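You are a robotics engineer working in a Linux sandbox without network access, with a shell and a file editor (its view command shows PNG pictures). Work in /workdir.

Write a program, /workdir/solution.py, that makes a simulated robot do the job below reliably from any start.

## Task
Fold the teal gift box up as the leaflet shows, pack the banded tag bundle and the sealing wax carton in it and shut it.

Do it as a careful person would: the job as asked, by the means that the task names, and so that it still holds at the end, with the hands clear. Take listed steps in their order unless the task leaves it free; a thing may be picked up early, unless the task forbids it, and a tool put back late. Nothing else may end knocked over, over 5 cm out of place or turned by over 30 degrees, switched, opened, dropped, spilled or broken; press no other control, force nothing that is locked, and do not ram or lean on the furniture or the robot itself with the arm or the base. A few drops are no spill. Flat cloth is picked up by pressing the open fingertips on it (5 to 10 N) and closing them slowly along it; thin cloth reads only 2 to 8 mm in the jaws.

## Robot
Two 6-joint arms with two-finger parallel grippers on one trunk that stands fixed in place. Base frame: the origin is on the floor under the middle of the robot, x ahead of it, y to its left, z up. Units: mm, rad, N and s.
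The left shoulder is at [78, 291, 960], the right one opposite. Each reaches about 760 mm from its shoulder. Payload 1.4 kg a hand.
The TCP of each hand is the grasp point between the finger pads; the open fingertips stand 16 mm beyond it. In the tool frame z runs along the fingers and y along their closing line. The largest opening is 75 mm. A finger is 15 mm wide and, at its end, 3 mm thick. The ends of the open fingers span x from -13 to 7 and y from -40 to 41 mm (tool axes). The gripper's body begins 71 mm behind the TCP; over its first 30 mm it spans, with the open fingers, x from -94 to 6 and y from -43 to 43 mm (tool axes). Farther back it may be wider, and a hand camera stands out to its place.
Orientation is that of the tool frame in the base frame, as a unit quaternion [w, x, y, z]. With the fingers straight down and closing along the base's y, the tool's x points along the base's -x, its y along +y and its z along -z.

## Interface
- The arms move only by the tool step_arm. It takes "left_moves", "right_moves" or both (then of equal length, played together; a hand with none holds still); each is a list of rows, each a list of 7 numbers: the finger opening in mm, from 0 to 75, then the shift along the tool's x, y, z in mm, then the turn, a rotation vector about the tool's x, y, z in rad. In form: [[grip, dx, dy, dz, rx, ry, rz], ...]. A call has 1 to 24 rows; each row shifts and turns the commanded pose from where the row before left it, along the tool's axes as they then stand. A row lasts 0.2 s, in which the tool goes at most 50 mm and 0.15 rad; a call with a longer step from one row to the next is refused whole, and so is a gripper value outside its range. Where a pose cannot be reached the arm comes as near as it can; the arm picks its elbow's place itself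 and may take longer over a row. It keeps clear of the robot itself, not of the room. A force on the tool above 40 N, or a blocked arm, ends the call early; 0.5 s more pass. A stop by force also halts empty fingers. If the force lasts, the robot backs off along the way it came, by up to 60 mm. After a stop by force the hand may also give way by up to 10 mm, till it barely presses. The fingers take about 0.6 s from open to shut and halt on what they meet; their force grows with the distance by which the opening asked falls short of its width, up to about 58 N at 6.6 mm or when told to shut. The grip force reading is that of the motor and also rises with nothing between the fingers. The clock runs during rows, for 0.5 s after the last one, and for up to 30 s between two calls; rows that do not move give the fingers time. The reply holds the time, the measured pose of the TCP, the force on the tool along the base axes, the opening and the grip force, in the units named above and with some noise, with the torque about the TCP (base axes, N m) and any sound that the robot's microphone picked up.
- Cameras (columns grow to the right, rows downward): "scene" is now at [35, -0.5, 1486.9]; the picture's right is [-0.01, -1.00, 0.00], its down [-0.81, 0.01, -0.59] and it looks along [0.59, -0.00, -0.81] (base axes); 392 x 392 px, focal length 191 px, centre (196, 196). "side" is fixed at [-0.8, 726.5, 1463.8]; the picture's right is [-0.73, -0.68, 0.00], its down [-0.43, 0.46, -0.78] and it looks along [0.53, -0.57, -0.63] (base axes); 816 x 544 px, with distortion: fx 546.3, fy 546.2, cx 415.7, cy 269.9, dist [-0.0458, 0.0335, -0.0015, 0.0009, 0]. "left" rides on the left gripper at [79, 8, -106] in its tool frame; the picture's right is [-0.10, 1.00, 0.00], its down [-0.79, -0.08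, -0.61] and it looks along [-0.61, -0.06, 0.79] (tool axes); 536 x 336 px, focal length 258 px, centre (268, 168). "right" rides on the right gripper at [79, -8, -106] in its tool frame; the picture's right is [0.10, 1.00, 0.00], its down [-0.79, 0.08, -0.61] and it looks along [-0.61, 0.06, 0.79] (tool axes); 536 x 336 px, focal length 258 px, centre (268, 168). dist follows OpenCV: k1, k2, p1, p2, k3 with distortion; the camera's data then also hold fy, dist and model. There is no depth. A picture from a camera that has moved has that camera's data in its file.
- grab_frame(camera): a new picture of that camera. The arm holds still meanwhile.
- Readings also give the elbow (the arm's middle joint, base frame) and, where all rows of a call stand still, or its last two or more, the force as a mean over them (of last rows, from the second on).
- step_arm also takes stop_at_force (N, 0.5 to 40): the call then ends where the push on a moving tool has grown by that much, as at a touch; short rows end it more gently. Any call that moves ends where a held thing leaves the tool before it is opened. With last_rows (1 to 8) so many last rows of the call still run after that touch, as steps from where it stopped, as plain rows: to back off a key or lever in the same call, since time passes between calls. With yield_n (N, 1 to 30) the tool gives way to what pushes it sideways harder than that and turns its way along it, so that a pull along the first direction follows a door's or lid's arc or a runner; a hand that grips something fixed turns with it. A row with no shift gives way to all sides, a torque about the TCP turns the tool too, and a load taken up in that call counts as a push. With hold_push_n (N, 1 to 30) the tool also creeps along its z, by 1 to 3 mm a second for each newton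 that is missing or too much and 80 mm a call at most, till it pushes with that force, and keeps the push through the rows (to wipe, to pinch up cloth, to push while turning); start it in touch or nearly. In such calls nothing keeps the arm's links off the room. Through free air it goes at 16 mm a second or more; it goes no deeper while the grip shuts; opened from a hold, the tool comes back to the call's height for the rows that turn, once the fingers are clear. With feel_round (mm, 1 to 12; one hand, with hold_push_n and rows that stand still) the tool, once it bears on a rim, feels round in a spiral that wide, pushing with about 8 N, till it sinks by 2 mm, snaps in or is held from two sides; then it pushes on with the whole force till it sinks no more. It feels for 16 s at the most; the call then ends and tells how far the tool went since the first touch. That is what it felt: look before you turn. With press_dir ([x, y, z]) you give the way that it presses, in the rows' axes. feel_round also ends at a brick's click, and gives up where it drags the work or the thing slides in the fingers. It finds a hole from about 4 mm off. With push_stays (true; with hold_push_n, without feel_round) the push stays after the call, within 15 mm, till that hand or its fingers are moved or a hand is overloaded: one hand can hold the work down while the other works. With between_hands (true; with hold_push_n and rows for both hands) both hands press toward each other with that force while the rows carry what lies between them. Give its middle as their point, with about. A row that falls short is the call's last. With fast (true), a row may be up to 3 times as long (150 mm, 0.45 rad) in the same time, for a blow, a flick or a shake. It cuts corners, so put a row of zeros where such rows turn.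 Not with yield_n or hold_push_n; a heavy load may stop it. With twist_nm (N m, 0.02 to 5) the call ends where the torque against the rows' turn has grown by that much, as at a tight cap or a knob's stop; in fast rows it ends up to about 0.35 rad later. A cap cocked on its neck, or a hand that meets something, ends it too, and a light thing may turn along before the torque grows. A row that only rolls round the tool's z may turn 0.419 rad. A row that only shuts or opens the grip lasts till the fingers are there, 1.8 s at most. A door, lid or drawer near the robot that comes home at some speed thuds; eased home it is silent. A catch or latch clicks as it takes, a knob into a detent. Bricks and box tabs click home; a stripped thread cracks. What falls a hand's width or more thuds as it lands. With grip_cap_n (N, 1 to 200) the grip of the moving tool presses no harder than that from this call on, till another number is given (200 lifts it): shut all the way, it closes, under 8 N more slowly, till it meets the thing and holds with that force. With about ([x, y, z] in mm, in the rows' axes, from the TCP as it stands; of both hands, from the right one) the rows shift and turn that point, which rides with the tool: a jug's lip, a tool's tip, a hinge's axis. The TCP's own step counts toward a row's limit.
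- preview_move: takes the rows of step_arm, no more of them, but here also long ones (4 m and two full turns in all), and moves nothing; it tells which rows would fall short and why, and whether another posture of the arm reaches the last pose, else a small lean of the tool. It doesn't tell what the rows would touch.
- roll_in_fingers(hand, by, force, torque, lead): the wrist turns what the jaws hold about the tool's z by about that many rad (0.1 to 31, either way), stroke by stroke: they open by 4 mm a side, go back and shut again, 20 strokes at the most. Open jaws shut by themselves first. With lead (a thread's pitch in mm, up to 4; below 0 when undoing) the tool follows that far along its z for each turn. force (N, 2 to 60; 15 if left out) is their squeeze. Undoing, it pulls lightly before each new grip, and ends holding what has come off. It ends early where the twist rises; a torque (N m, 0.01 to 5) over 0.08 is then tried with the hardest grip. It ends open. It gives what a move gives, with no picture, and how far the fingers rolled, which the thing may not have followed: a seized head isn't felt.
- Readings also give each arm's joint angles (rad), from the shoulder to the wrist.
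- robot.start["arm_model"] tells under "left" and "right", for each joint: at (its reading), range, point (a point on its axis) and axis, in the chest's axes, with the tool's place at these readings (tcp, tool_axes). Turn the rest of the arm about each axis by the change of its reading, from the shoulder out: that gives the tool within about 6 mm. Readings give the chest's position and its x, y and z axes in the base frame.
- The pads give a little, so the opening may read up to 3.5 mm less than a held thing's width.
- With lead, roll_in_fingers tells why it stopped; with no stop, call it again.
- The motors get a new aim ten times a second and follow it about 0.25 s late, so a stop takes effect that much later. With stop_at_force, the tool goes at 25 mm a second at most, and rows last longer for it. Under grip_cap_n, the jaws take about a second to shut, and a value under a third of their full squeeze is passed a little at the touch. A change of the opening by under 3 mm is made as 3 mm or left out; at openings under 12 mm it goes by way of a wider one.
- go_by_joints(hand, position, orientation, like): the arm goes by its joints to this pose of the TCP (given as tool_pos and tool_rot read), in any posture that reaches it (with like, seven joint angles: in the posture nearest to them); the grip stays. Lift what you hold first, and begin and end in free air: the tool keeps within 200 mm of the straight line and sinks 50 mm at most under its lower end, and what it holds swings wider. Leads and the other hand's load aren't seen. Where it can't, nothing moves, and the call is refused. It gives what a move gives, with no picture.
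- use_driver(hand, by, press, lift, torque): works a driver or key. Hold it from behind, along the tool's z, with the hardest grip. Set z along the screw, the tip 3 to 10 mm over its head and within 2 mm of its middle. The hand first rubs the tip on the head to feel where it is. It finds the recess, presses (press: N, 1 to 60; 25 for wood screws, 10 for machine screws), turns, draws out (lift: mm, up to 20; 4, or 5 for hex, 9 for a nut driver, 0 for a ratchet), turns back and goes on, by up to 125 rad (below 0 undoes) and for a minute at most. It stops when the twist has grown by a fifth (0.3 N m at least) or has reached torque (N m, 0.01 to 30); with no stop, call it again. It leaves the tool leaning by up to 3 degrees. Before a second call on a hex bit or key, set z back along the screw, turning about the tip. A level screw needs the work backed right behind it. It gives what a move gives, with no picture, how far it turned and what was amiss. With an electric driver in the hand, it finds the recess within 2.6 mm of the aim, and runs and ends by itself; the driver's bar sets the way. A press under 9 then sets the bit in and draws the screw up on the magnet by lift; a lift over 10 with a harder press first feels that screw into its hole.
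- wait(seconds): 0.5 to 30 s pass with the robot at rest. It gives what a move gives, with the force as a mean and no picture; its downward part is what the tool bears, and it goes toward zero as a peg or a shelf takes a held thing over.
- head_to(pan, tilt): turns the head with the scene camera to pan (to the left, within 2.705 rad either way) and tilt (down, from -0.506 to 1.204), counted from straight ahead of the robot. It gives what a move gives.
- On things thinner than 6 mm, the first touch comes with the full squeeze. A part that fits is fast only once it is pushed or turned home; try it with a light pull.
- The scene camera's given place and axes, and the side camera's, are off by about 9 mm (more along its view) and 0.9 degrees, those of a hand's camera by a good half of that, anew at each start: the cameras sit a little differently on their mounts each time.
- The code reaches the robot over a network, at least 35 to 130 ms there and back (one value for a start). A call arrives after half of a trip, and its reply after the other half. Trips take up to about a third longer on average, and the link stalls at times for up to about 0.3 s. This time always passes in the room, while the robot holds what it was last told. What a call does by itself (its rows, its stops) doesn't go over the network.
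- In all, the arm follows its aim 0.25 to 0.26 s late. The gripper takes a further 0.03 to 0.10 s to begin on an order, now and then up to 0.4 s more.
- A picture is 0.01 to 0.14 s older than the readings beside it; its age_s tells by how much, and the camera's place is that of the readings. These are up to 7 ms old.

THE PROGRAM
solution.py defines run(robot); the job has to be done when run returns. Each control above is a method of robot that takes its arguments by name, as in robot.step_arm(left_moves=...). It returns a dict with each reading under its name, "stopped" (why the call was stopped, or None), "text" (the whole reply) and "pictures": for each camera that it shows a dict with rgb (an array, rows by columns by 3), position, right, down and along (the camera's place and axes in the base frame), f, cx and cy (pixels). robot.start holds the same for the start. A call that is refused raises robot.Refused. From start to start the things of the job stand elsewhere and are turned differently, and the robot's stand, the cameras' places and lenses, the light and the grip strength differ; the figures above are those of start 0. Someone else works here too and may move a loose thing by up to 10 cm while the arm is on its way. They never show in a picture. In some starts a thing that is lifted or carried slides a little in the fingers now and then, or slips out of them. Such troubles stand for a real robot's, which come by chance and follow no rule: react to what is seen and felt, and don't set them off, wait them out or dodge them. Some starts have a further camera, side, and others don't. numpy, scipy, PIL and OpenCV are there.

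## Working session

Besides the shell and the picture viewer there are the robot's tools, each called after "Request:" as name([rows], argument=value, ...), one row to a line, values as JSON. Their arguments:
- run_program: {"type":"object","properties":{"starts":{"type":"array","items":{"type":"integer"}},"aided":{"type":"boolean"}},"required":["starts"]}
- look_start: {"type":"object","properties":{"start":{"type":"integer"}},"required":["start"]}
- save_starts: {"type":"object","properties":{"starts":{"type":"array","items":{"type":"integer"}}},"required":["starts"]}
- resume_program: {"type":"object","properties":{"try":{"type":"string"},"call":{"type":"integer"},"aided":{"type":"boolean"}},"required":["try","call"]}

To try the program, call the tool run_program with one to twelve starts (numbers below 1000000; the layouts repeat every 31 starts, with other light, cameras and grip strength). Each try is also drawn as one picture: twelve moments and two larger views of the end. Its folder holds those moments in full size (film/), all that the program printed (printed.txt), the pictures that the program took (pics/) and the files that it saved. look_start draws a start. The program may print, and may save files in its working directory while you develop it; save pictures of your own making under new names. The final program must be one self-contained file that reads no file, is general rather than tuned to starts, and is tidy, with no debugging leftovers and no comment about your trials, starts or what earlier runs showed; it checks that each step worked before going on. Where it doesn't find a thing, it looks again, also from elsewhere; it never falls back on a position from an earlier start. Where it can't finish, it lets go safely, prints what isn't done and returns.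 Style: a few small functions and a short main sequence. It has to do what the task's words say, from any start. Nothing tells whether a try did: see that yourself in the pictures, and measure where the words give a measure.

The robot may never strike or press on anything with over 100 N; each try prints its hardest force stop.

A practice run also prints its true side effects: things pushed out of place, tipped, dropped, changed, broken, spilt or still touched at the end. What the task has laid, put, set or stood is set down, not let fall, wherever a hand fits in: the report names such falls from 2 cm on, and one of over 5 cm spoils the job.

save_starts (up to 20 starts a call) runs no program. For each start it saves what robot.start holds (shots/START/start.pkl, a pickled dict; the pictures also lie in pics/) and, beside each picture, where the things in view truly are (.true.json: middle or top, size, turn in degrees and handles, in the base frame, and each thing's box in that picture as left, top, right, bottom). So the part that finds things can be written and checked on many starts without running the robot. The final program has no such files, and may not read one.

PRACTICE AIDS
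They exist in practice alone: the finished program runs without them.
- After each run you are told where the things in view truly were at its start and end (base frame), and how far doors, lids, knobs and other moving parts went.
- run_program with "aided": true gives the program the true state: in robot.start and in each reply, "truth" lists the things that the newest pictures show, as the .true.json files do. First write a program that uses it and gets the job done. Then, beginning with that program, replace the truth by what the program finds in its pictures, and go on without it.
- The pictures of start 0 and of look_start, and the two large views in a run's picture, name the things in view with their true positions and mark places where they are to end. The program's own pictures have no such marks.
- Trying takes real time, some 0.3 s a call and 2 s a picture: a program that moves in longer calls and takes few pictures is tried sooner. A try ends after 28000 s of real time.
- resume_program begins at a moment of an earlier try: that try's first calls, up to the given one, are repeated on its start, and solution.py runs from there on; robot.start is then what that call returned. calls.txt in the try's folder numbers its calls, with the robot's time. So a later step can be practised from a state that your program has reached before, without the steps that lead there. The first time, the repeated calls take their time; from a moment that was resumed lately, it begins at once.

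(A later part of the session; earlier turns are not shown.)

View /workdir/v/leaf.png

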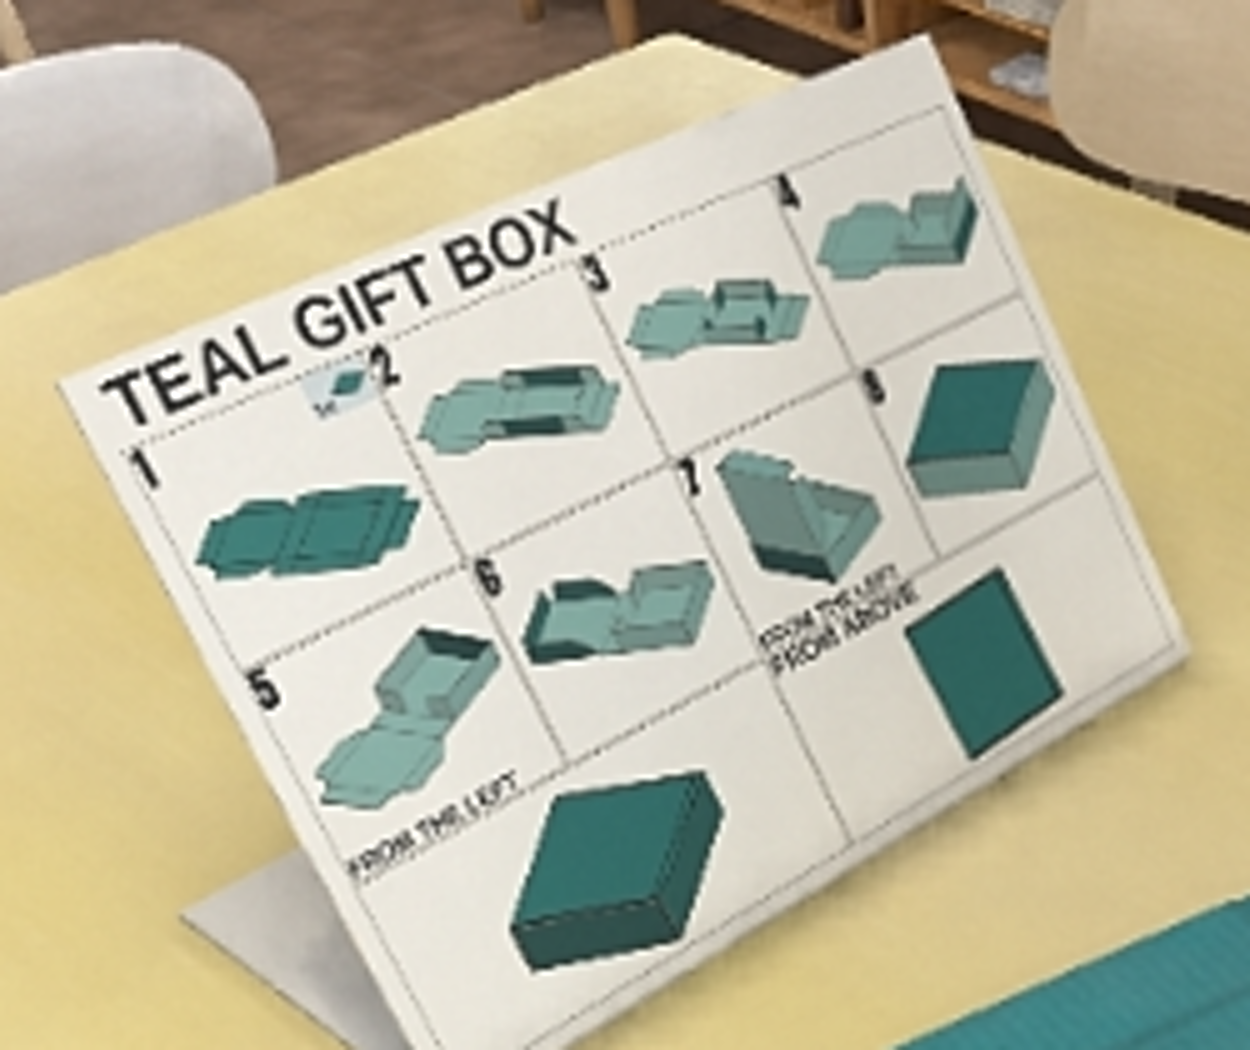

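View /workdir/v/blank.png

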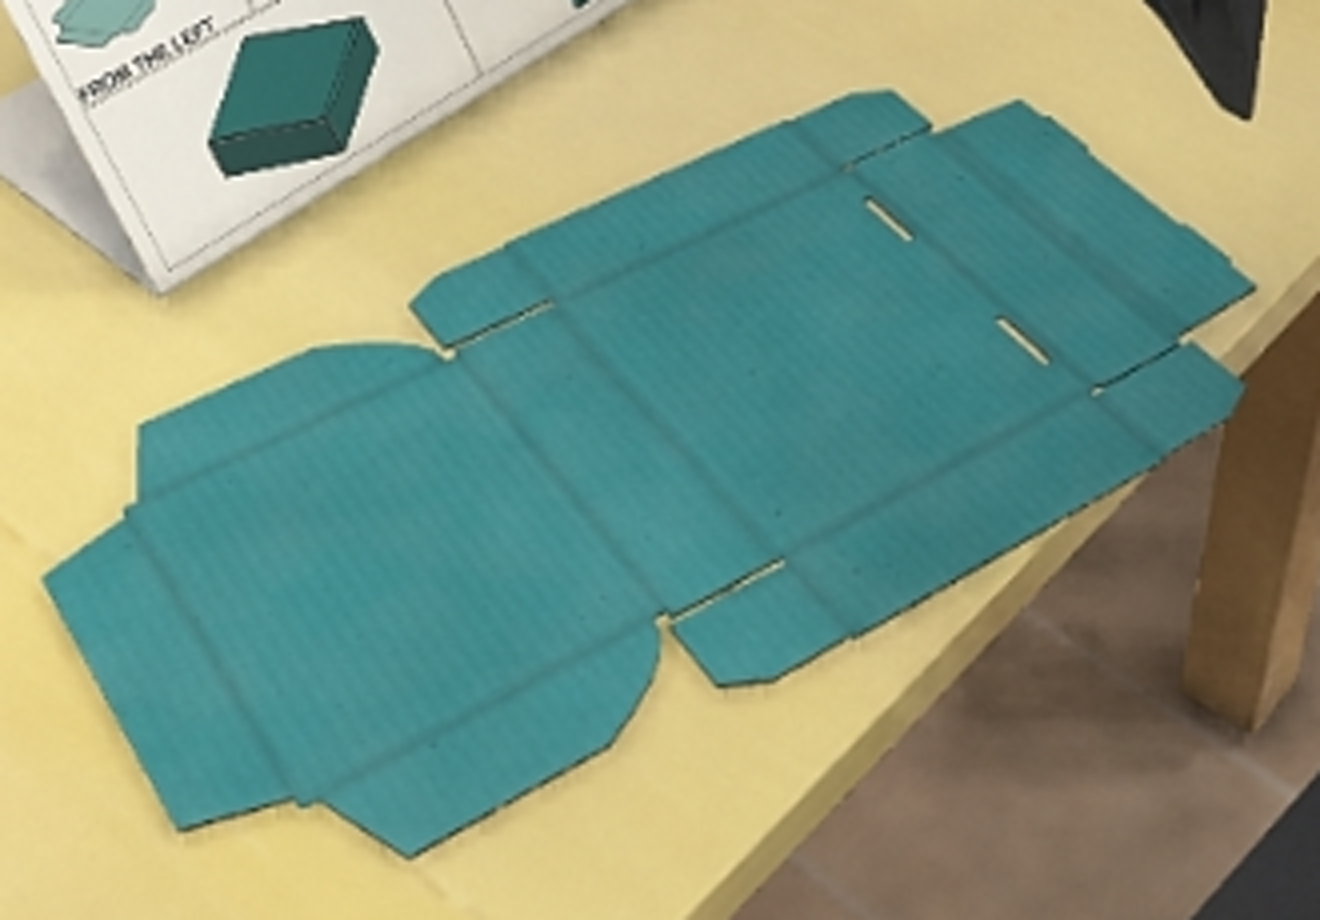

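View /workdir/v/scenes0.png

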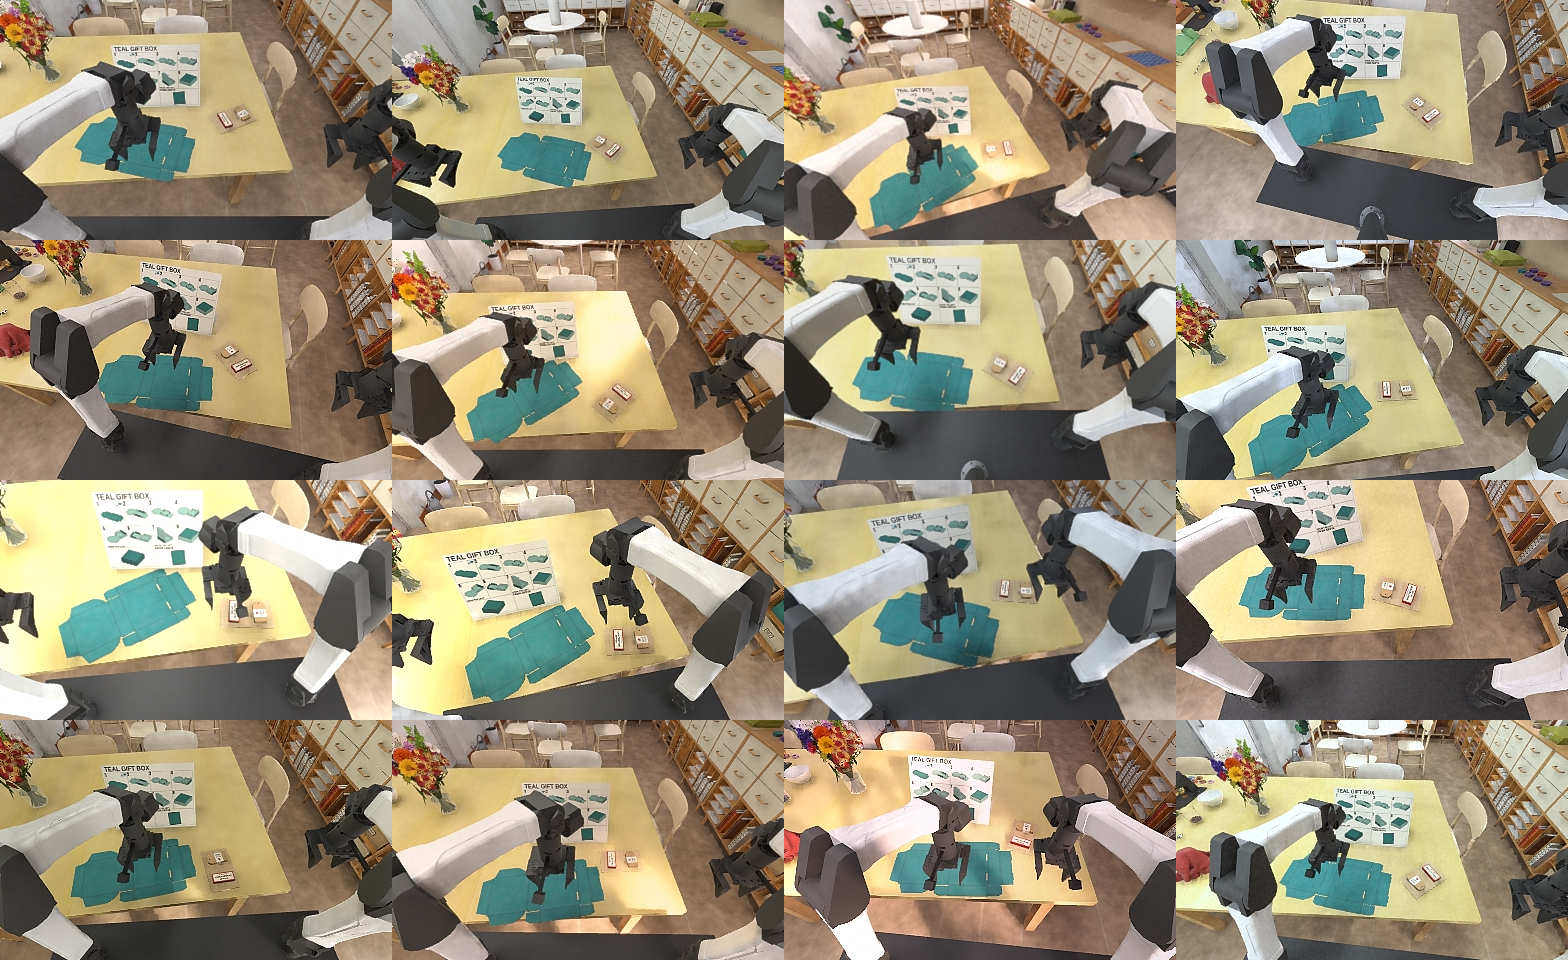

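View /workdir/v/scenes1.png

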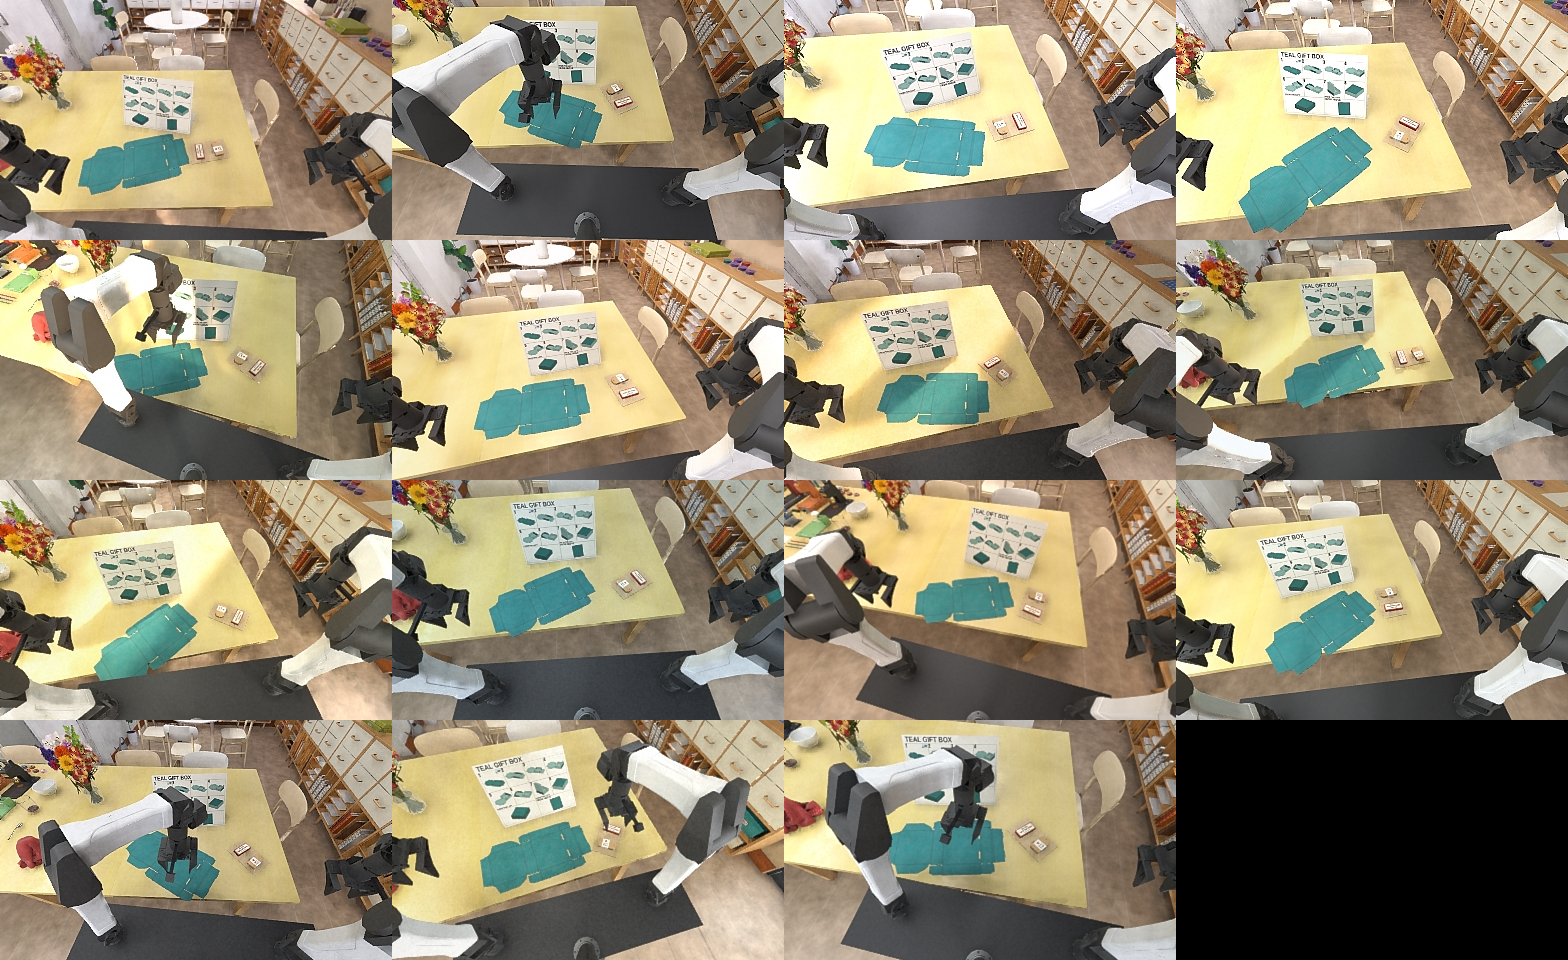

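```bash
cd /workdir; python3 - <<'E'
import json,glob,os,numpy as np,pickle
from collections import defaultdict
A=defaultdict(list)
for i in range(31):
    T={}
    for f in glob.glob(f'/workdir/shots/{i}/pics/*.true.json'):
        for t in json.load(open(f))['things']: T[t['name']]=t
    b=T['teal gift box']
    # precise yaw from pivots
    p1=np.array(T['teal gift box inner wall']['pivot']);p2=np.array(T['teal gift box lid']['pivot'])
    d=p2-p1; yaw=np.arctan2(d[1],d[0])-np.pi/2
    R=np.array([[np.cos(yaw),-np.sin(yaw),0],[np.sin(yaw),np.cos(yaw),0],[0,0,1]])
    c=np.array(b['centre'])
    for n,t in T.items():
        if 'teal' not in n:
            if n not in('banded tag bundle','sealing wax carton'): A[n].append(t['size']) 
            continue
        for k in('centre','pivot','top'):
            if k in t: A[n+' '+k].append(R.T@(np.array(t[k])-c))
        if 'handles' in t: A[n+' handle'].append(R.T@(np.array(t['handles'][0])-c))
        if 'axis' in t: A[n+' axis'].append(R.T@np.array(t['axis']))
        if 'now' in t: A[n+' now'].append([t['now']])
    s=pickle.load(open(f'shots/{i}/start.pkl','rb'))
    print(i,list(s['pictures']),s['left_tool_pos'],s['right_tool_pos'],s['chest position'],s['head pan, tilt'],s['pictures']['scene']['position'],s['pictures']['scene']['f'],s['pictures']['scene']['rgb'].shape[:2],s['pictures']['left']['f'])
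for k in sorted(A): print(k,len(A[k]),np.round(np.mean(A[k],0),1),np.round(np.std(A[k],0),1))
E
```

```text
0 ['scene', 'right', 'left', 'side'] [294.6, 157.9, 1007.4] [272.6, -448.1, 994.5] [-0.1, 0.1, 960.1] [-0.007, 0.937] [ 3.5000e+01 -5.0000e-01  1.4869e+03] 190.6 (392, 392) 258.4Traceback (most recent call last):
  File "<stdin>", line 10, in <module>
KeyError: 'teal gift box inner wall'
```

Request:
look_start(start=18)

```text
time: 0.0
left_tool_pos: [265.8, 461.3, 992.1]
left_tool_rot: [0.0, -0.001, 1.0, 0.005]
left_wrist_force: [-0.4, 0.2, -0.7]
left_wrist_torque: [0.02, 0.0, -0.02]
left_gripper_width: 74.9
left_gripper_force: 0.1
left_joint angles: [-0.569, 0.091, 0.0, 1.682, 1.363, 1.58, -0.567]
left_elbow: [97.0, 323.9, 1223.0]
right_tool_pos: [262.3, -465.8, 1000.8]
right_tool_rot: [0.002, 0.001, 1.0, -0.002]
right_wrist_force: [0.9, -0.3, -0.4]
right_wrist_torque: [-0.01, 0.03, 0.0]
right_gripper_width: 74.9
right_gripper_force: 0.0
right_joint angles: [-0.592, 0.093, 0.0, 1.646, 1.398, 1.571, -0.592]
right_elbow: [97.1, -325.0, 1223.0]
chest position: [0.0, 0.1, 960.0]
chest axes: [[1.0, -0.0002, 0.0], [0.0002, 1.0, 0.0], [0.0, 0.0, 1.0]]
head pan, tilt: [-0.077, 1.0]
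pictures: runs/003_start18/pics/000_scene.png, runs/003_start18/pics/000_right.png, runs/003_start18/pics/000_left.png, runs/003_start18/pics/000_side.png
```

```bash
cd /workdir; python3 - <<'E'
import json,glob,os,numpy as np,pickle
from collections import defaultdict
A=defaultdict(list)
for i in range(31):
    T={}
    for f in glob.glob(f'/workdir/shots/{i}/pics/*.true.json'):
        for t in json.load(open(f))['things']: T[t['name']]=t
    b=T['teal gift box']
    yaw=np.radians(b['yaw'])
    R=np.array([[np.cos(yaw),-np.sin(yaw),0],[np.sin(yaw),np.cos(yaw),0],[0,0,1]])
    c=np.array(b['centre'])
    for n,t in T.items():
        if 'teal' not in n:
            if n not in('banded tag bundle','sealing wax carton'): A[n].append(t['size']) 
            continue
        for k in('centre','pivot','top'):
            if k in t: A[n+' '+k].append(R.T@(np.array(t[k])-c))
        if 'handles' in t: A[n+' handle'].append(R.T@(np.array(t['handles'][0])-c))
        if 'axis' in t: A[n+' axis'].append(R.T@np.array(t['axis']))
    s=pickle.load(open(f'shots/{i}/start.pkl','rb'))
    print(i,len(s['pictures']),s['head pan, tilt'],s['pictures']['scene']['position'],s['pictures']['scene']['f'],s['pictures']['scene']['rgb'].shape[:2],s['pictures']['left']['f'],s['pictures']['right']['f'], 'dist' in s['pictures']['left'], 'dist' in s['pictures']['scene'])
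for k in sorted(A): print(k,len(A[k]),np.round(np.mean(A[k],0),1),np.round(np.std(A[k],0),1))
E
```

```text
0 4 [-0.007, 0.937] [ 3.5000e+01 -5.0000e-01  1.4869e+03] 190.6 (392, 392) 258.4 258.4 False False
1 4 [-0.054, 0.908] [  36.8   -4.5 1489.4] 147.5 (392, 392) 258.4 258.4 False False
2 4 [-0.253, 0.92] [  33.5  -20.6 1488.5] 146.1 (392, 392) 258.4 258.4 False False
3 4 [0.201, 1.189] [  14.2   12.2 1468.9] 151.7 (392, 392) 258.4 258.4 False False
4 4 [0.234, 1.04] [  25.6   17.  1479. ] 176.1 (392, 392) 258.4 258.4 False False
5 4 [-0.009, 0.958] [ 3.3600e+01 -7.0000e-01  1.4854e+03] 164.0 (392, 392) 258.4 258.4 False False
6 4 [-0.012, 1.15] [ 1.8800e+01 -8.0000e-01  1.4714e+03] 168.0 (392, 392) 258.4 258.4 False False
7 4 [-0.084, 0.845] [  40.7   -7.3 1494.8] 171.7 (392, 392) 258.4 258.4 False False
8 4 [-0.087, 1.119] [  21.1   -5.9 1473.5] 203.1 (392, 392) 258.4 258.4 False False
9 4 [-0.166, 1.004] [  29.2  -12.6 1481.7] 182.6 (392, 392) 258.4 258.4 False False
10 4 [-0.148, 1.082] [  23.5  -10.4 1475.9] 178.8 (392, 392) 258.4 258.4 False False
11 4 [-0.003, 1.105] [ 2.2500e+01 -2.0000e-01  1.4745e+03] 188.4 (392, 392) 258.4 258.4 False False
12 4 [-0.052, 1.007] [  30.    -3.9 1481.5] 177.4 (392, 392) 258.4 258.4 False False
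13 4 [0.023, 0.935] [  35.1    1.9 1487.1] 176.9 (392, 392) 258.4 258.4 False False
14 4 [0.108, 0.955] [  33.4    8.7 1485.6] 195.6 (392, 392) 258.4 258.4 False False
15 4 [0.11, 0.873] [  38.7    9.3 1492.4] 171.2 (392, 392) 258.4 258.4 False False
16 4 [0.033, 0.857] [  40.2    2.9 1493.6] 161.3 (392, 392) 258.4 258.4 False False
17 4 [0.033, 1.164] [  17.6    2.1 1470.5] 154.3 (392, 392) 258.4 258.4 False False
18 4 [-0.077, 1.0] [  30.3   -5.8 1482. ] 180.5 (392, 392) 258.4 258.4 False False
19 4 [-0.056, 0.908] [  36.9   -4.7 1489.4] 193.7 (392, 392) 258.4 258.4 False False
20 4 [0.328, 1.11] [  18.5   21.9 1474.1] 156.0 (392, 392) 258.4 258.4 False False
21 4 [-0.134, 0.859] [  39.3  -11.5 1493.6] 170.6 (392, 392) 258.4 258.4 False False
22 4 [-0.154, 0.988] [  30.6  -11.8 1483. ] 160.0 (392, 392) 258.4 258.4 False False
23 4 [-0.07, 1.004] [  30.1   -5.4 1481.7] 154.0 (392, 392) 258.4 258.4 False False
24 4 [-0.126, 1.031] [  27.6   -9.3 1479.6] 146.2 (392, 392) 258.4 258.4 False False
25 4 [-0.068, 1.101] [  22.6   -4.8 1474.6] 162.3 (392, 392) 258.4 258.4 False False
26 4 [0.253, 1.066] [  23.3   17.8 1477.1] 156.1 (392, 392) 258.4 258.4 False False
27 4 [-0.119, 0.983] [  31.2   -9.2 1483.3] 171.2 (392, 392) 258.4 258.4 False False
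28 4 [0.103, 1.012] [  29.3    7.7 1481.1] 149.6 (392, 392) 258.4 258.4 False False
29 4 [-0.26, 1.131] [  18.1  -17.1 1472.6] 158.4 (392, 392) 258.4 258.4 False False
30 4 [0.213, 1.121] [  19.7   14.2 1473.3] 176.6 (392, 392) 258.4 258.4 False False
small order board 8 [130. 210.   6.] [0. 0. 0.]
teal gift box back wall axis 30 [ 1. -0.  0.] [0. 0. 0.]
teal gift box back wall centre 30 [  0.2 112.4   0. ] [0.7 0.4 0. ]
teal gift box back wall pivot 30 [ 0.2 86.6  0. ] [0.6 0.4 0. ]
teal gift box centre 31 [0. 0. 0.] [0. 0. 0.]
teal gift box front wall axis 20 [-1.  0.  0.] [0. 0. 0.]
teal gift box front wall centre 20 [  -0.3 -112.1    0. ] [0.6 0.3 0. ]
teal gift box front wall pivot 20 [ -0.2 -86.6   0. ] [0.5 0.5 0. ]
teal gift box inner wall axis 20 [-1.  0.  0.] [0. 0. 0.]
teal gift box inner wall centre 20 [  -0.2 -169.6    0. ] [0.8 0.4 0. ]
teal gift box inner wall handle 20 [  -0.3 -186.7    0. ] [0.8 0.4 0. ]
teal gift box inner wall pivot 20 [  -0.3 -144.3    0. ] [0.7 0.4 0. ]
teal gift box inside top 31 [0.  1.7 2. ] [0.5 0.5 0. ]
teal gift box left back ear axis 30 [ 1. -0.  0.] [0. 0. 0.]
teal gift box left back ear centre 30 [-119.3  112.1    0. ] [0.7 0.7 0. ]
teal gift box left back ear handle 30 [-109.  134.    0.] [0.7 0.6 0. ]
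teal gift box left back ear pivot 30 [-120.1   83.3    0. ] [0.5 0.7 0. ]
teal gift box left front ear axis 20 [-1.  0.  0.] [0. 0. 0.]
teal gift box left front ear centre 20 [-119.7 -112.3    0. ] [0.6 0.8 0. ]
teal gift box left front ear handle 20 [-109.5 -135.     0. ] [0.6 0.7 0. ]
teal gift box left front ear pivot 20 [-120.4  -83.1    0. ] [0.5 0.7 0. ]
teal gift box left lid wing axis 31 [0. 1. 0.] [0. 0. 0.]
teal gift box left lid wing centre 31 [-109.   222.8    0. ] [1.1 0.7 0. ]
teal gift box left lid wing handle 31 [-124.2  234.6    0. ] [1.2 0.8 0. ]
teal gift box left lid wing pivot 31 [-89.1 219.5   0. ] [1.2 0.6 0. ]
teal gift box left side axis 27 [0. 1. 0.] [0. 0. 0.]
teal gift box left side centre 27 [-1.197e+02  1.000e-01  0.000e+00] [0.4 0.8 0. ]
teal gift box left side pivot 27 [-94.    0.2   0. ] [0.4 0.7 0. ]
teal gift box lid axis 29 [ 1. -0.  0.] [0. 0. 0.]
teal gift box lid centre 29 [  0.4 219.2   0. ] [1.  0.4 0. ]
teal gift box lid flap axis 15 [ 1. -0.  0.] [0. 0. 0.]
teal gift box lid flap centre 15 [  0.4 321.9   0. ] [1.4 0.4 0. ]
teal gift box lid flap handle 15 [  0.6 335.6   0. ] [1.6 0.4 0. ]
teal gift box lid flap pivot 15 [  0.5 300.6   0. ] [1.4 0.4 0. ]
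teal gift box lid pivot 29 [  0.2 137.6   0. ] [0.7 0.4 0. ]
teal gift box right back ear axis 26 [ 1. -0.  0.] [0. 0. 0.]
teal gift box right back ear centre 26 [119.8 111.6   0. ] [0.6 0.6 0. ]
teal gift box right back ear handle 26 [115.4 133.4   0. ] [0.9 0.7 0. ]
teal gift box right back ear pivot 26 [120.4  83.1   0. ] [0.6 0.6 0. ]
teal gift box right front ear axis 15 [-1.  0.  0.] [0. 0. 0.]
teal gift box right front ear centre 15 [ 119.2 -112.5    0. ] [0.6 0.5 0. ]
teal gift box right front ear handle 15 [ 115.  -135.3    0. ] [0.8 0.6 0. ]
teal gift box right front ear pivot 15 [120.1 -83.4   0. ] [0.5 0.7 0. ]
teal gift box right lid wing axis 15 [-0. -1.  0.] [0. 0. 0.]
teal gift box right lid wing centre 15 [109.9 222.4   0. ] [1.  0.6 0. ]
teal gift box right lid wing handle 15 [125.1 234.3   0. ] [1.1 0.6 0. ]
teal gift box right lid wing pivot 15 [ 89.9 219.2   0. ] [0.9 0.5 0. ]
teal gift box right side axis 18 [-0. -1.  0.] [0. 0. 0.]
teal gift box right side centre 18 [119.6  -0.2   0. ] [0.3 0.6 0. ]
teal gift box right side pivot 18 [93.9 -0.1  0. ] [0.4 0.6 0. ]
teal gift box wall top axis 20 [-1.  0.  0.] [0. 0. 0.]
teal gift box wall top centre 20 [  -0.2 -141.1    0. ] [0.7 0.4 0. ]
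teal gift box wall top pivot 20 [  -0.3 -137.6    0. ] [0.7 0.4 0. ]
```

View /workdir/runs/003_start18/pics/000_side.png

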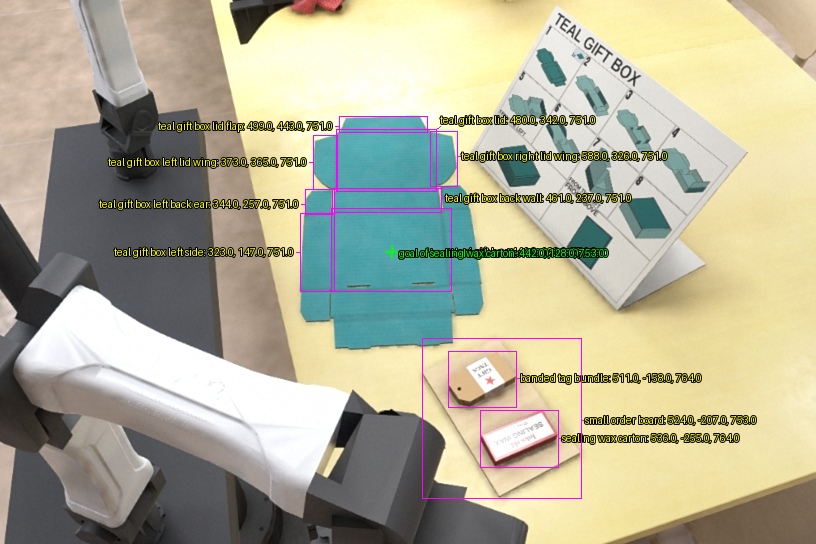

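```bash
cd /workdir
cat > solution.py <<'E'
import numpy as np, time, os
def run(robot):
    print(os.getcwd(), os.listdir('.'))
    print([k for k in dir(robot) if not k.startswith('_')])
    t=time.time()
    r=robot.step_arm(left_moves=[[75,0,0,-10,0,0,0]]*3)
    print(time.time()-t, r['text'], list(r.keys()), list(r['pictures'].keys()))
    for k in range(3):
        t=time.time()
        r=robot.step_arm(left_moves=[[75,0,0,0,0,0,0]])
        print(time.time()-t, r['time'], r['left_tool_pos'], r['left_tool_rot'], r['left_wrist_force'])
    for k in range(4):
        t=time.time()
        r=robot.step_arm(left_moves=[[0,-20,0,0,0,0,0]]*2)
        print(time.time()-t, r['time'], r['left_tool_pos'], r['left_tool_rot'], r['left_wrist_force'], r['left_gripper_width'])
    for k in range(4):
        t=time.time()
        r=robot.step_arm(left_moves=[[0,20,0,0,0,0,0]]*2)
        print(time.time()-t, r['time'], r['left_tool_pos'], r['left_tool_rot'], r['left_wrist_force'])
    t=time.time()
    r=robot.grab_frame(camera='left')
    print(time.time()-t, r['text'], list(r.keys()), list(r['pictures'].keys()))
    print(r.get('truth'))
    r=robot.preview_move(left_moves=[[0,-400,0,100,0,0,0]])
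    print(r)
    r=robot.head_to(pan=0.1,tilt=1.1)
    print(r['text'], list(r['pictures'].keys()))
    r=robot.wait(seconds=1)
    print(r['text'], list(r['pictures'].keys()), r.get('truth'))
E
```

```text
(no output)
```

Request:
run_program(starts=[18], aided=true)

```text
start 18: the program ran to its end; ended at 14 s after 16 calls; force stops 0; side effects: none; picture: runs/004_start18/film.png
truly, at the start (base frame, mm): teal gift box middle [441.0, 126.0, 751.0], turned -10.0 degrees; banded tag bundle middle [511.0, -158.0, 764.0], turned -163.0 degrees; teal gift box inside top [442.0, 128.0, 753.0], turned -10.0 degrees; sealing wax carton middle [536.0, -255.0, 764.0], turned -170.0 degrees; teal gift box left lid wing middle [373.0, 365.0, 751.0], turned to 0.0 degrees (shut 90.0, open 0.0); teal gift box left back ear middle [344.0, 257.0, 751.0], turned to 0.0 degrees (shut 90.0, open 0.0); teal gift box lid flap middle [499.0, 443.0, 751.0], turned to 0.0 degrees (shut 90.0, open 0.0); teal gift box lid middle [480.0, 342.0, 751.0], turned to 0.0 degrees (shut 90.0, open 0.0); teal gift box back wall middle [461.0, 237.0, 751.0], turned to -0.0 degrees (shut 90.0, open 0.0); teal gift box left side middle [323.0, 147.0, 751.0], turned to 0.0 degrees (shut 90.0, open 0.0); teal gift box right lid wing middle [588.0, 326.0, 751.0], turned to 0.0 degrees (shut 90.0, open 0.0); small order board middle [524.0, -207.0, 753.0], turned -166.0 degrees
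truly, at the end (base frame, mm): teal gift box middle [441.0, 126.0, 751.0], turned -10.0 degrees; banded tag bundle middle [511.0, -158.0, 764.0], turned -163.0 degrees; teal gift box inside top [442.0, 128.0, 753.0], turned -10.0 degrees; sealing wax carton middle [536.0, -255.0, 764.0], turned -170.0 degrees; teal gift box left lid wing middle [373.0, 365.0, 751.0], turned to 0.0 degrees (shut 90.0, open 0.0); teal gift box left back ear middle [344.0, 257.0, 751.0], turned to 0.0 degrees (shut 90.0, open 0.0); teal gift box lid flap middle [499.0, 443.0, 751.0], turned to 0.0 degrees (shut 90.0, open 0.0); teal gift box lid middle [480.0, 342.0, 751.0], turned to 0.0 degrees (shut 90.0, open 0.0); teal gift box left side middle [323.0, 147.0, 751.0], turned to 0.0 degrees (shut 90.0, open 0.0); small order board middle [524.0, -207.0, 753.0], turned -166.0 degrees; teal gift box back wall middle [461.0, 237.0, 751.0], turned to -0.0 degrees (shut 90.0, open 0.0)
truly, parts that move: teal gift box left lid wing turns from 90 (shut) to 0 (open) degrees: 0 at the start, 0 to 0 on the way, 0 at the end; teal gift box left back ear turns from 90 (shut) to 0 (open) degrees: 0 at the start, 0 to 0 on the way, 0 at the end; teal gift box lid flap turns from 90 (shut) to 0 (open) degrees: 0 at the start, 0 to 0 on the way, 0 at the end; teal gift box lid turns from 90 (shut) to 0 (open) degrees: 0 at the start, 0 to 0 on the way, 0 at the end; teal gift box back wall turns from 90 (shut) to 0 (open) degrees: -0 at the start, -0 to -0 on the way, -0 at the end; teal gift box left side turns from 90 (shut) to 0 (open) degrees: 0 at the start, 0 to 0 on the way, 0 at the end; teal gift box right lid wing turns from 90 (shut) to 0 (open) degrees: 0 at the start, 0 to 0 on the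 way, 0 at the end; teal gift box right back ear turns from 90 (shut) to 0 (open) degrees: 0 at the start, 0 to 0 on the way, 0 at the end
eft_joint angles: [-0.728, -0.129, 0.0, 1.806, 1.44, 1.58, -0.726]
left_elbow: [49.9, 290.9, 1222.0]
right_tool_pos: [262.4, -465.7, 1000.8]
right_tool_rot: [0.002, 0.0, 1.0, -0.002]
right_wrist_force: [0.6, 0.1, 0.9]
right_mean force: [0.18, 0.2, 0.25]
right_wrist_torque: [-0.05, 0.0, 0.02]
right_gripper_width: 74.9
right_gripper_force: 0.1
right_joint angles: [-0.592, 0.093, 0.0, 1.646, 1.398, 1.571, -0.592]
right_elbow: [97.1, -325.0, 1223.0]
chest position: [0.0, 0.1, 960.0]
chest axes: [[1.0, 0.0, 0.0], [0.0, 1.0, 0.0], [0.0, 0.0, 1.0]]
head pan, tilt: [0.099, 1.1] [] [{'name': 'teal gift box', 'centre': [441.0, 126.0, 751.0], 'size': [188.0, 173.0, 3.0], 'yaw': -10.0, 'tilt': 0, 'foot_top_z': [750.0, 753.0]}, {'name': 'banded tag bundle', 'centre': [511.0, -158.0, 764.0], 'size': [90.0, 48.0, 16.0], 'yaw': -163.0, 'tilt': 0, 'foot_top_z': [756.0, 772.0]}, {'name': 'teal gift box inside', 'top': [442.0, 128.0, 753.0], 'size': [161.0, 136.0], 'yaw': -10.0}, {'name': 'sealing wax carton', 'centre': [536.0, -255.0, 764.0], 'size': [95.0, 42.0, 16.0], 'yaw': -170.0, 'tilt': 0, 'foot_top_z': [756.0, 772.0]}, {'name': 'teal gift box left lid wing', 'centre': [373.0, 365.0, 751.0], 'handles': [[361.0, 379.0, 751.0]], 'moves': 'turns', 'axis': [0.18, 0.98, 0.0], 'pivot': [392.0, 358.0, 751.0], 'now': 0.0, 'shut_open': [90.0, 0.0]}, {'name': 'teal gift box left back ear', 'centre': [344.0, 257.0, 751.0], 'handles': [[358.0, 277.0, 751.0]], 'moves': 'turns', 'axis': [0.98, -0.18, 0.0], 'pivot': [338.0, 229.0, 751.0], 'now': 0.0, 'shut_open': [90.0, 0.0]}, {'name': 'teal gift box lid flap', 'centre': [499.0, 443.0, 751.0], 'handles': [[501.0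, 456.0, 751.0]], 'moves': 'turns', 'axis': [0.98, -0.18, 0.0], 'pivot': [495.0, 422.0, 751.0], 'now': 0.0, 'shut_open': [90.0, 0.0]}, {'name': 'teal gift box lid', 'centre': [480.0, 342.0, 751.0], 'moves': 'turns', 'axis': [0.98, -0.18, 0.0], 'pivot': [466.0, 261.0, 751.0], 'now': 0.0, 'shut_open': [90.0, 0.0]}, {'name': 'teal gift box left side', 'centre': [323.0, 147.0, 751.0], 'moves': 'turns', 'axis': [0.18, 0.98, 0.0], 'pivot': [349.0, 143.0, 751.0], 'now': 0.0, 'shut_open': [90.0, 0.0]}, {'name': 'small order board', 'centre': [524.0, -207.0, 753.0], 'size': [130.0, 210.0, 6.0], 'yaw': -166.0, 'tilt': 0, 'foot_top_z': [750.0, 756.0]}, {'name': 'teal gift box back wall', 'centre': [461.0, 237.0, 751.0], 'moves': 'turns', 'axis': [0.98, -0.18, 0.0], 'pivot': [457.0, 211.0, 751.0], 'now': -0.0, 'shut_open': [90.0, 0.0]}]
```

```bash
cd /workdir; ls -R runs/004_start18; cut -c1-700 runs/004_start18/printed.txt | grep -v -E "^(right_|chest|left_elbow)" | head -70; cat runs/004_start18/calls.txt | cut -c1-200
```

```text
runs/004_start18:
calls.txt
film
film.png
pics
printed.txt
solution.py

runs/004_start18/film:
00_0s.png
01_0s.png
02_5s.png
03_5s.png
04_5s.png
05_5s.png
06_11s.png
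07_11s.png
08_11s.png
09_11s.png
10_14s.png
11_14s.png

runs/004_start18/pics:
000_left.json
000_left.png
000_right.json
000_right.png
000_scene.json
000_scene.png
000_side.json
000_side.png
015_left.json
015_left.png
/workdir/runs/004_start18 ['.link', 'solution.py', 'printed.txt', 'pics']
['Refused', 'start']
3.7466301918029785 time: 1.2
left_tool_pos: [264.7, 460.0, 1021.4]
left_tool_rot: [0.0, -0.001, 1.0, 0.005]
left_wrist_force: [-4.7, -2.7, -3.8]
left_wrist_torque: [-0.01, 0.0, -0.01]
left_gripper_width: 74.9
left_gripper_force: 0.1
left_joint angles: [-0.567, 0.096, 0.0, 1.56, 1.48, 1.58, -0.565]
left joints allow a turn about the tool's z of: [1.396, -2.793]
head pan, tilt: [-0.077, 1.0] ['stopped', 'text', 'time', 'left_tool_pos', 'left_tool_rot', 'left_wrist_force', 'left_wrist_torque', 'left_gripper_width', 'left_gripper_force', 'left_joint angles', 'left_elbow', 'right_tool_pos', 'right_tool_rot', 'right_wrist_force', 'right_wrist_torque', 'right_gripper_width', 'right_gripper_force', 'right_joint angles', 'right_elbow', "left joints allow a turn about the tool's z of", 'chest position', 'chest axes', 'head pan, tilt', 'truth', 'pictures'] []
2.144019365310669 2.0 [264.8, 459.9, 1021.5] [0.0, -0.001, 1.0, 0.005] [-2.6, -1.6, -3.1]
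1.9924266338348389 2.7 [264.9, 459.9, 1021.5] [0.0, -0.001, 1.0, 0.005] [-2.6, -1.9, -4.3]
2.4274919033050537 3.5 [264.9, 459.9, 1021.5] [0.0, -0.001, 1.0, 0.005] [-2.9, -2.1, -2.4]
3.0288896560668945 4.5 [303.3, 461.6, 1022.7] [0.002, 0.0, 1.0, 0.006] [-7.1, -2.4, -4.2] 0.0
2.7879655361175537 5.5 [333.3, 461.7, 1020.9] [0.003, 0.0, 1.0, 0.006] [-4.1, -1.8, -2.9] 0.0
3.1282451152801514 6.2 [342.0, 461.4, 1019.2] [0.003, 0.001, 1.0, 0.006] [-3.7, -0.7, -3.0] 0.0
2.804170608520508 7.0 [351.5, 460.7, 1017.9] [0.008, 0.002, 1.0, 0.009] [-7.5, -3.1, -4.2] 0.0
3.7189056873321533 8.1 [314.9, 459.2, 1015.9] [0.007, 0.0, 1.0, 0.008] [2.1, 0.3, 1.9]
3.3660647869110107 9.0 [275.2, 460.3, 1015.3] [0.004, 0.0, 1.0, 0.008] [4.8, 3.2, 3.7]
3.624234199523926 10.0 [235.4, 460.5, 1015.3] [0.004, 0.0, 1.0, 0.009] [3.8, 1.0, 1.5]
3.174678325653076 11.0 [195.9, 462.3, 1014.6] [0.006, -0.001, 1.0, 0.011] [2.1, 2.2, 2.2]
1.5009675025939941 taken ['stopped', 'text', 'taken', 'truth', 'pictures'] ['left']
[{'name': 'teal gift box', 'centre': [441.0, 126.0, 751.0], 'size': [188.0, 173.0, 3.0], 'yaw': -10.0, 'tilt': 0, 'foot_top_z': [750.0, 753.0]}, {'name': 'banded tag bundle', 'centre': [511.0, -158.0, 764.0], 'size': [90.0, 48.0, 16.0], 'yaw': -163.0, 'tilt': 0, 'foot_top_z': [756.0, 772.0]}, {'name': 'teal gift box inside', 'top': [442.0, 128.0, 753.0], 'size': [161.0, 136.0], 'yaw': -10.0}, {'name': 'sealing wax carton', 'centre': [536.0, -255.0, 764.0], 'size': [95.0, 42.0, 16.0], 'yaw': -170.0, 'tilt': 0, 'foot_top_z': [756.0, 772.0]}, {'name': 'teal gift box left lid wing', 'centre': [373.0, 365.0, 751.0], 'handles': [[361.0, 379.0, 751.0]], 'moves': 'turns', 'axis': [0.18, 0.98, 0.0], 
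{'stopped': None, 'text': 'left hand would fall short: row 1 (row 1: joint 4 at its end (1 is at the shoulder); short by 144.0 mm and 0.0 rad; no clear posture reaches the last pose from here; it does with the tool turned by [0.367, -0.367, 0.0] rad about the base axes)', 'left hand would fall short': 'row 1 (row 1: joint 4 at its end (1 is at the shoulder); short by 144.0 mm and 0.0 rad; no clear posture reaches the last pose from here; it does with the tool turned by [0.367, -0.367, 0.0] rad about the base axes)', 'truth': [{'name': 'teal gift box', 'centre': [441.0, 126.0, 751.0], 'size': [188.0, 173.0, 3.0], 'yaw': -10.0, 'tilt': 0, 'foot_top_z': [750.0, 753.0]}, {'name': 'banded tag bun
time: 12.3
left_tool_pos: [195.8, 462.3, 1014.6]
left_tool_rot: [0.006, -0.001, 1.0, 0.011]
left_wrist_force: [2.4, 0.6, 2.0]
left_wrist_torque: [0.02, 0.02, 0.01]
left_gripper_width: 0.0
left_gripper_force: 38.8
left_joint angles: [-0.728, -0.129, 0.0, 1.806, 1.44, 1.58, -0.726]
head pan, tilt: [0.099, 1.1] []
time: 13.9
left_tool_pos: [195.8, 462.3, 1014.5]
left_tool_rot: [0.006, -0.001, 1.0, 0.011]
left_wrist_force: [2.2, 1.5, 2.1]
left_mean force: [2.38, 0.8, 1.49]
left_wrist_torque: [0.01, 0.01, 0.03]
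left_gripper_width: 0.0
left_gripper_force: 38.7
left_joint angles: [-0.728, -0.129, 0.0, 1.806, 1.44, 1.58, -0.726]
head pan, tilt: [0.099, 1.1] [] [{'name': 'teal gift box', 'centre': [441.0, 126.0, 751.0], 'size': [188.0, 173.0, 3.0], 'yaw': -10.0, 'tilt': 0, 'foot_top_z': [750.0, 753.0]}, {'name': 'banded tag bundle', 'centre': [511.0, -158.0, 764.0], 'size': [90.0, 48.0, 16.0], 'yaw': -163.0, 'tilt': 0, 'foot_top_z': [756.0, 772.0]}, {'name': 'teal gift box inside', 'top': [442.0, 128.0, 753.0], 'size': [161.0, 136.0], 'yaw': -10.0}, {'name': 'sealing wax carton', 'centre': [536.0, -255.0, 764.0], 'size': [95.0, 42.0, 16.0], 'yaw': -170.0, 'tilt': 0, 'foot_top_z': [756.0, 772.0]}, {'name': 'teal gift box left lid wing', 'centre': [373.0, 365.0, 751.0], 'handles': [[361.0, 379.0, 751.0]], 'moves': 'tur
1 1.2 s step_arm
2 2.0 s step_arm
3 2.7 s step_arm
4 3.5 s step_arm
5 4.5 s step_arm
6 5.5 s step_arm
7 6.2 s step_arm
8 7.0 s step_arm
9 8.1 s step_arm
10 9.0 s step_arm
11 10.0 s step_arm
12 11.0 s step_arm
13 11.1 s grab_frame
14 11.1 s preview_move
15 12.3 s head_to
16 13.9 s wait
```

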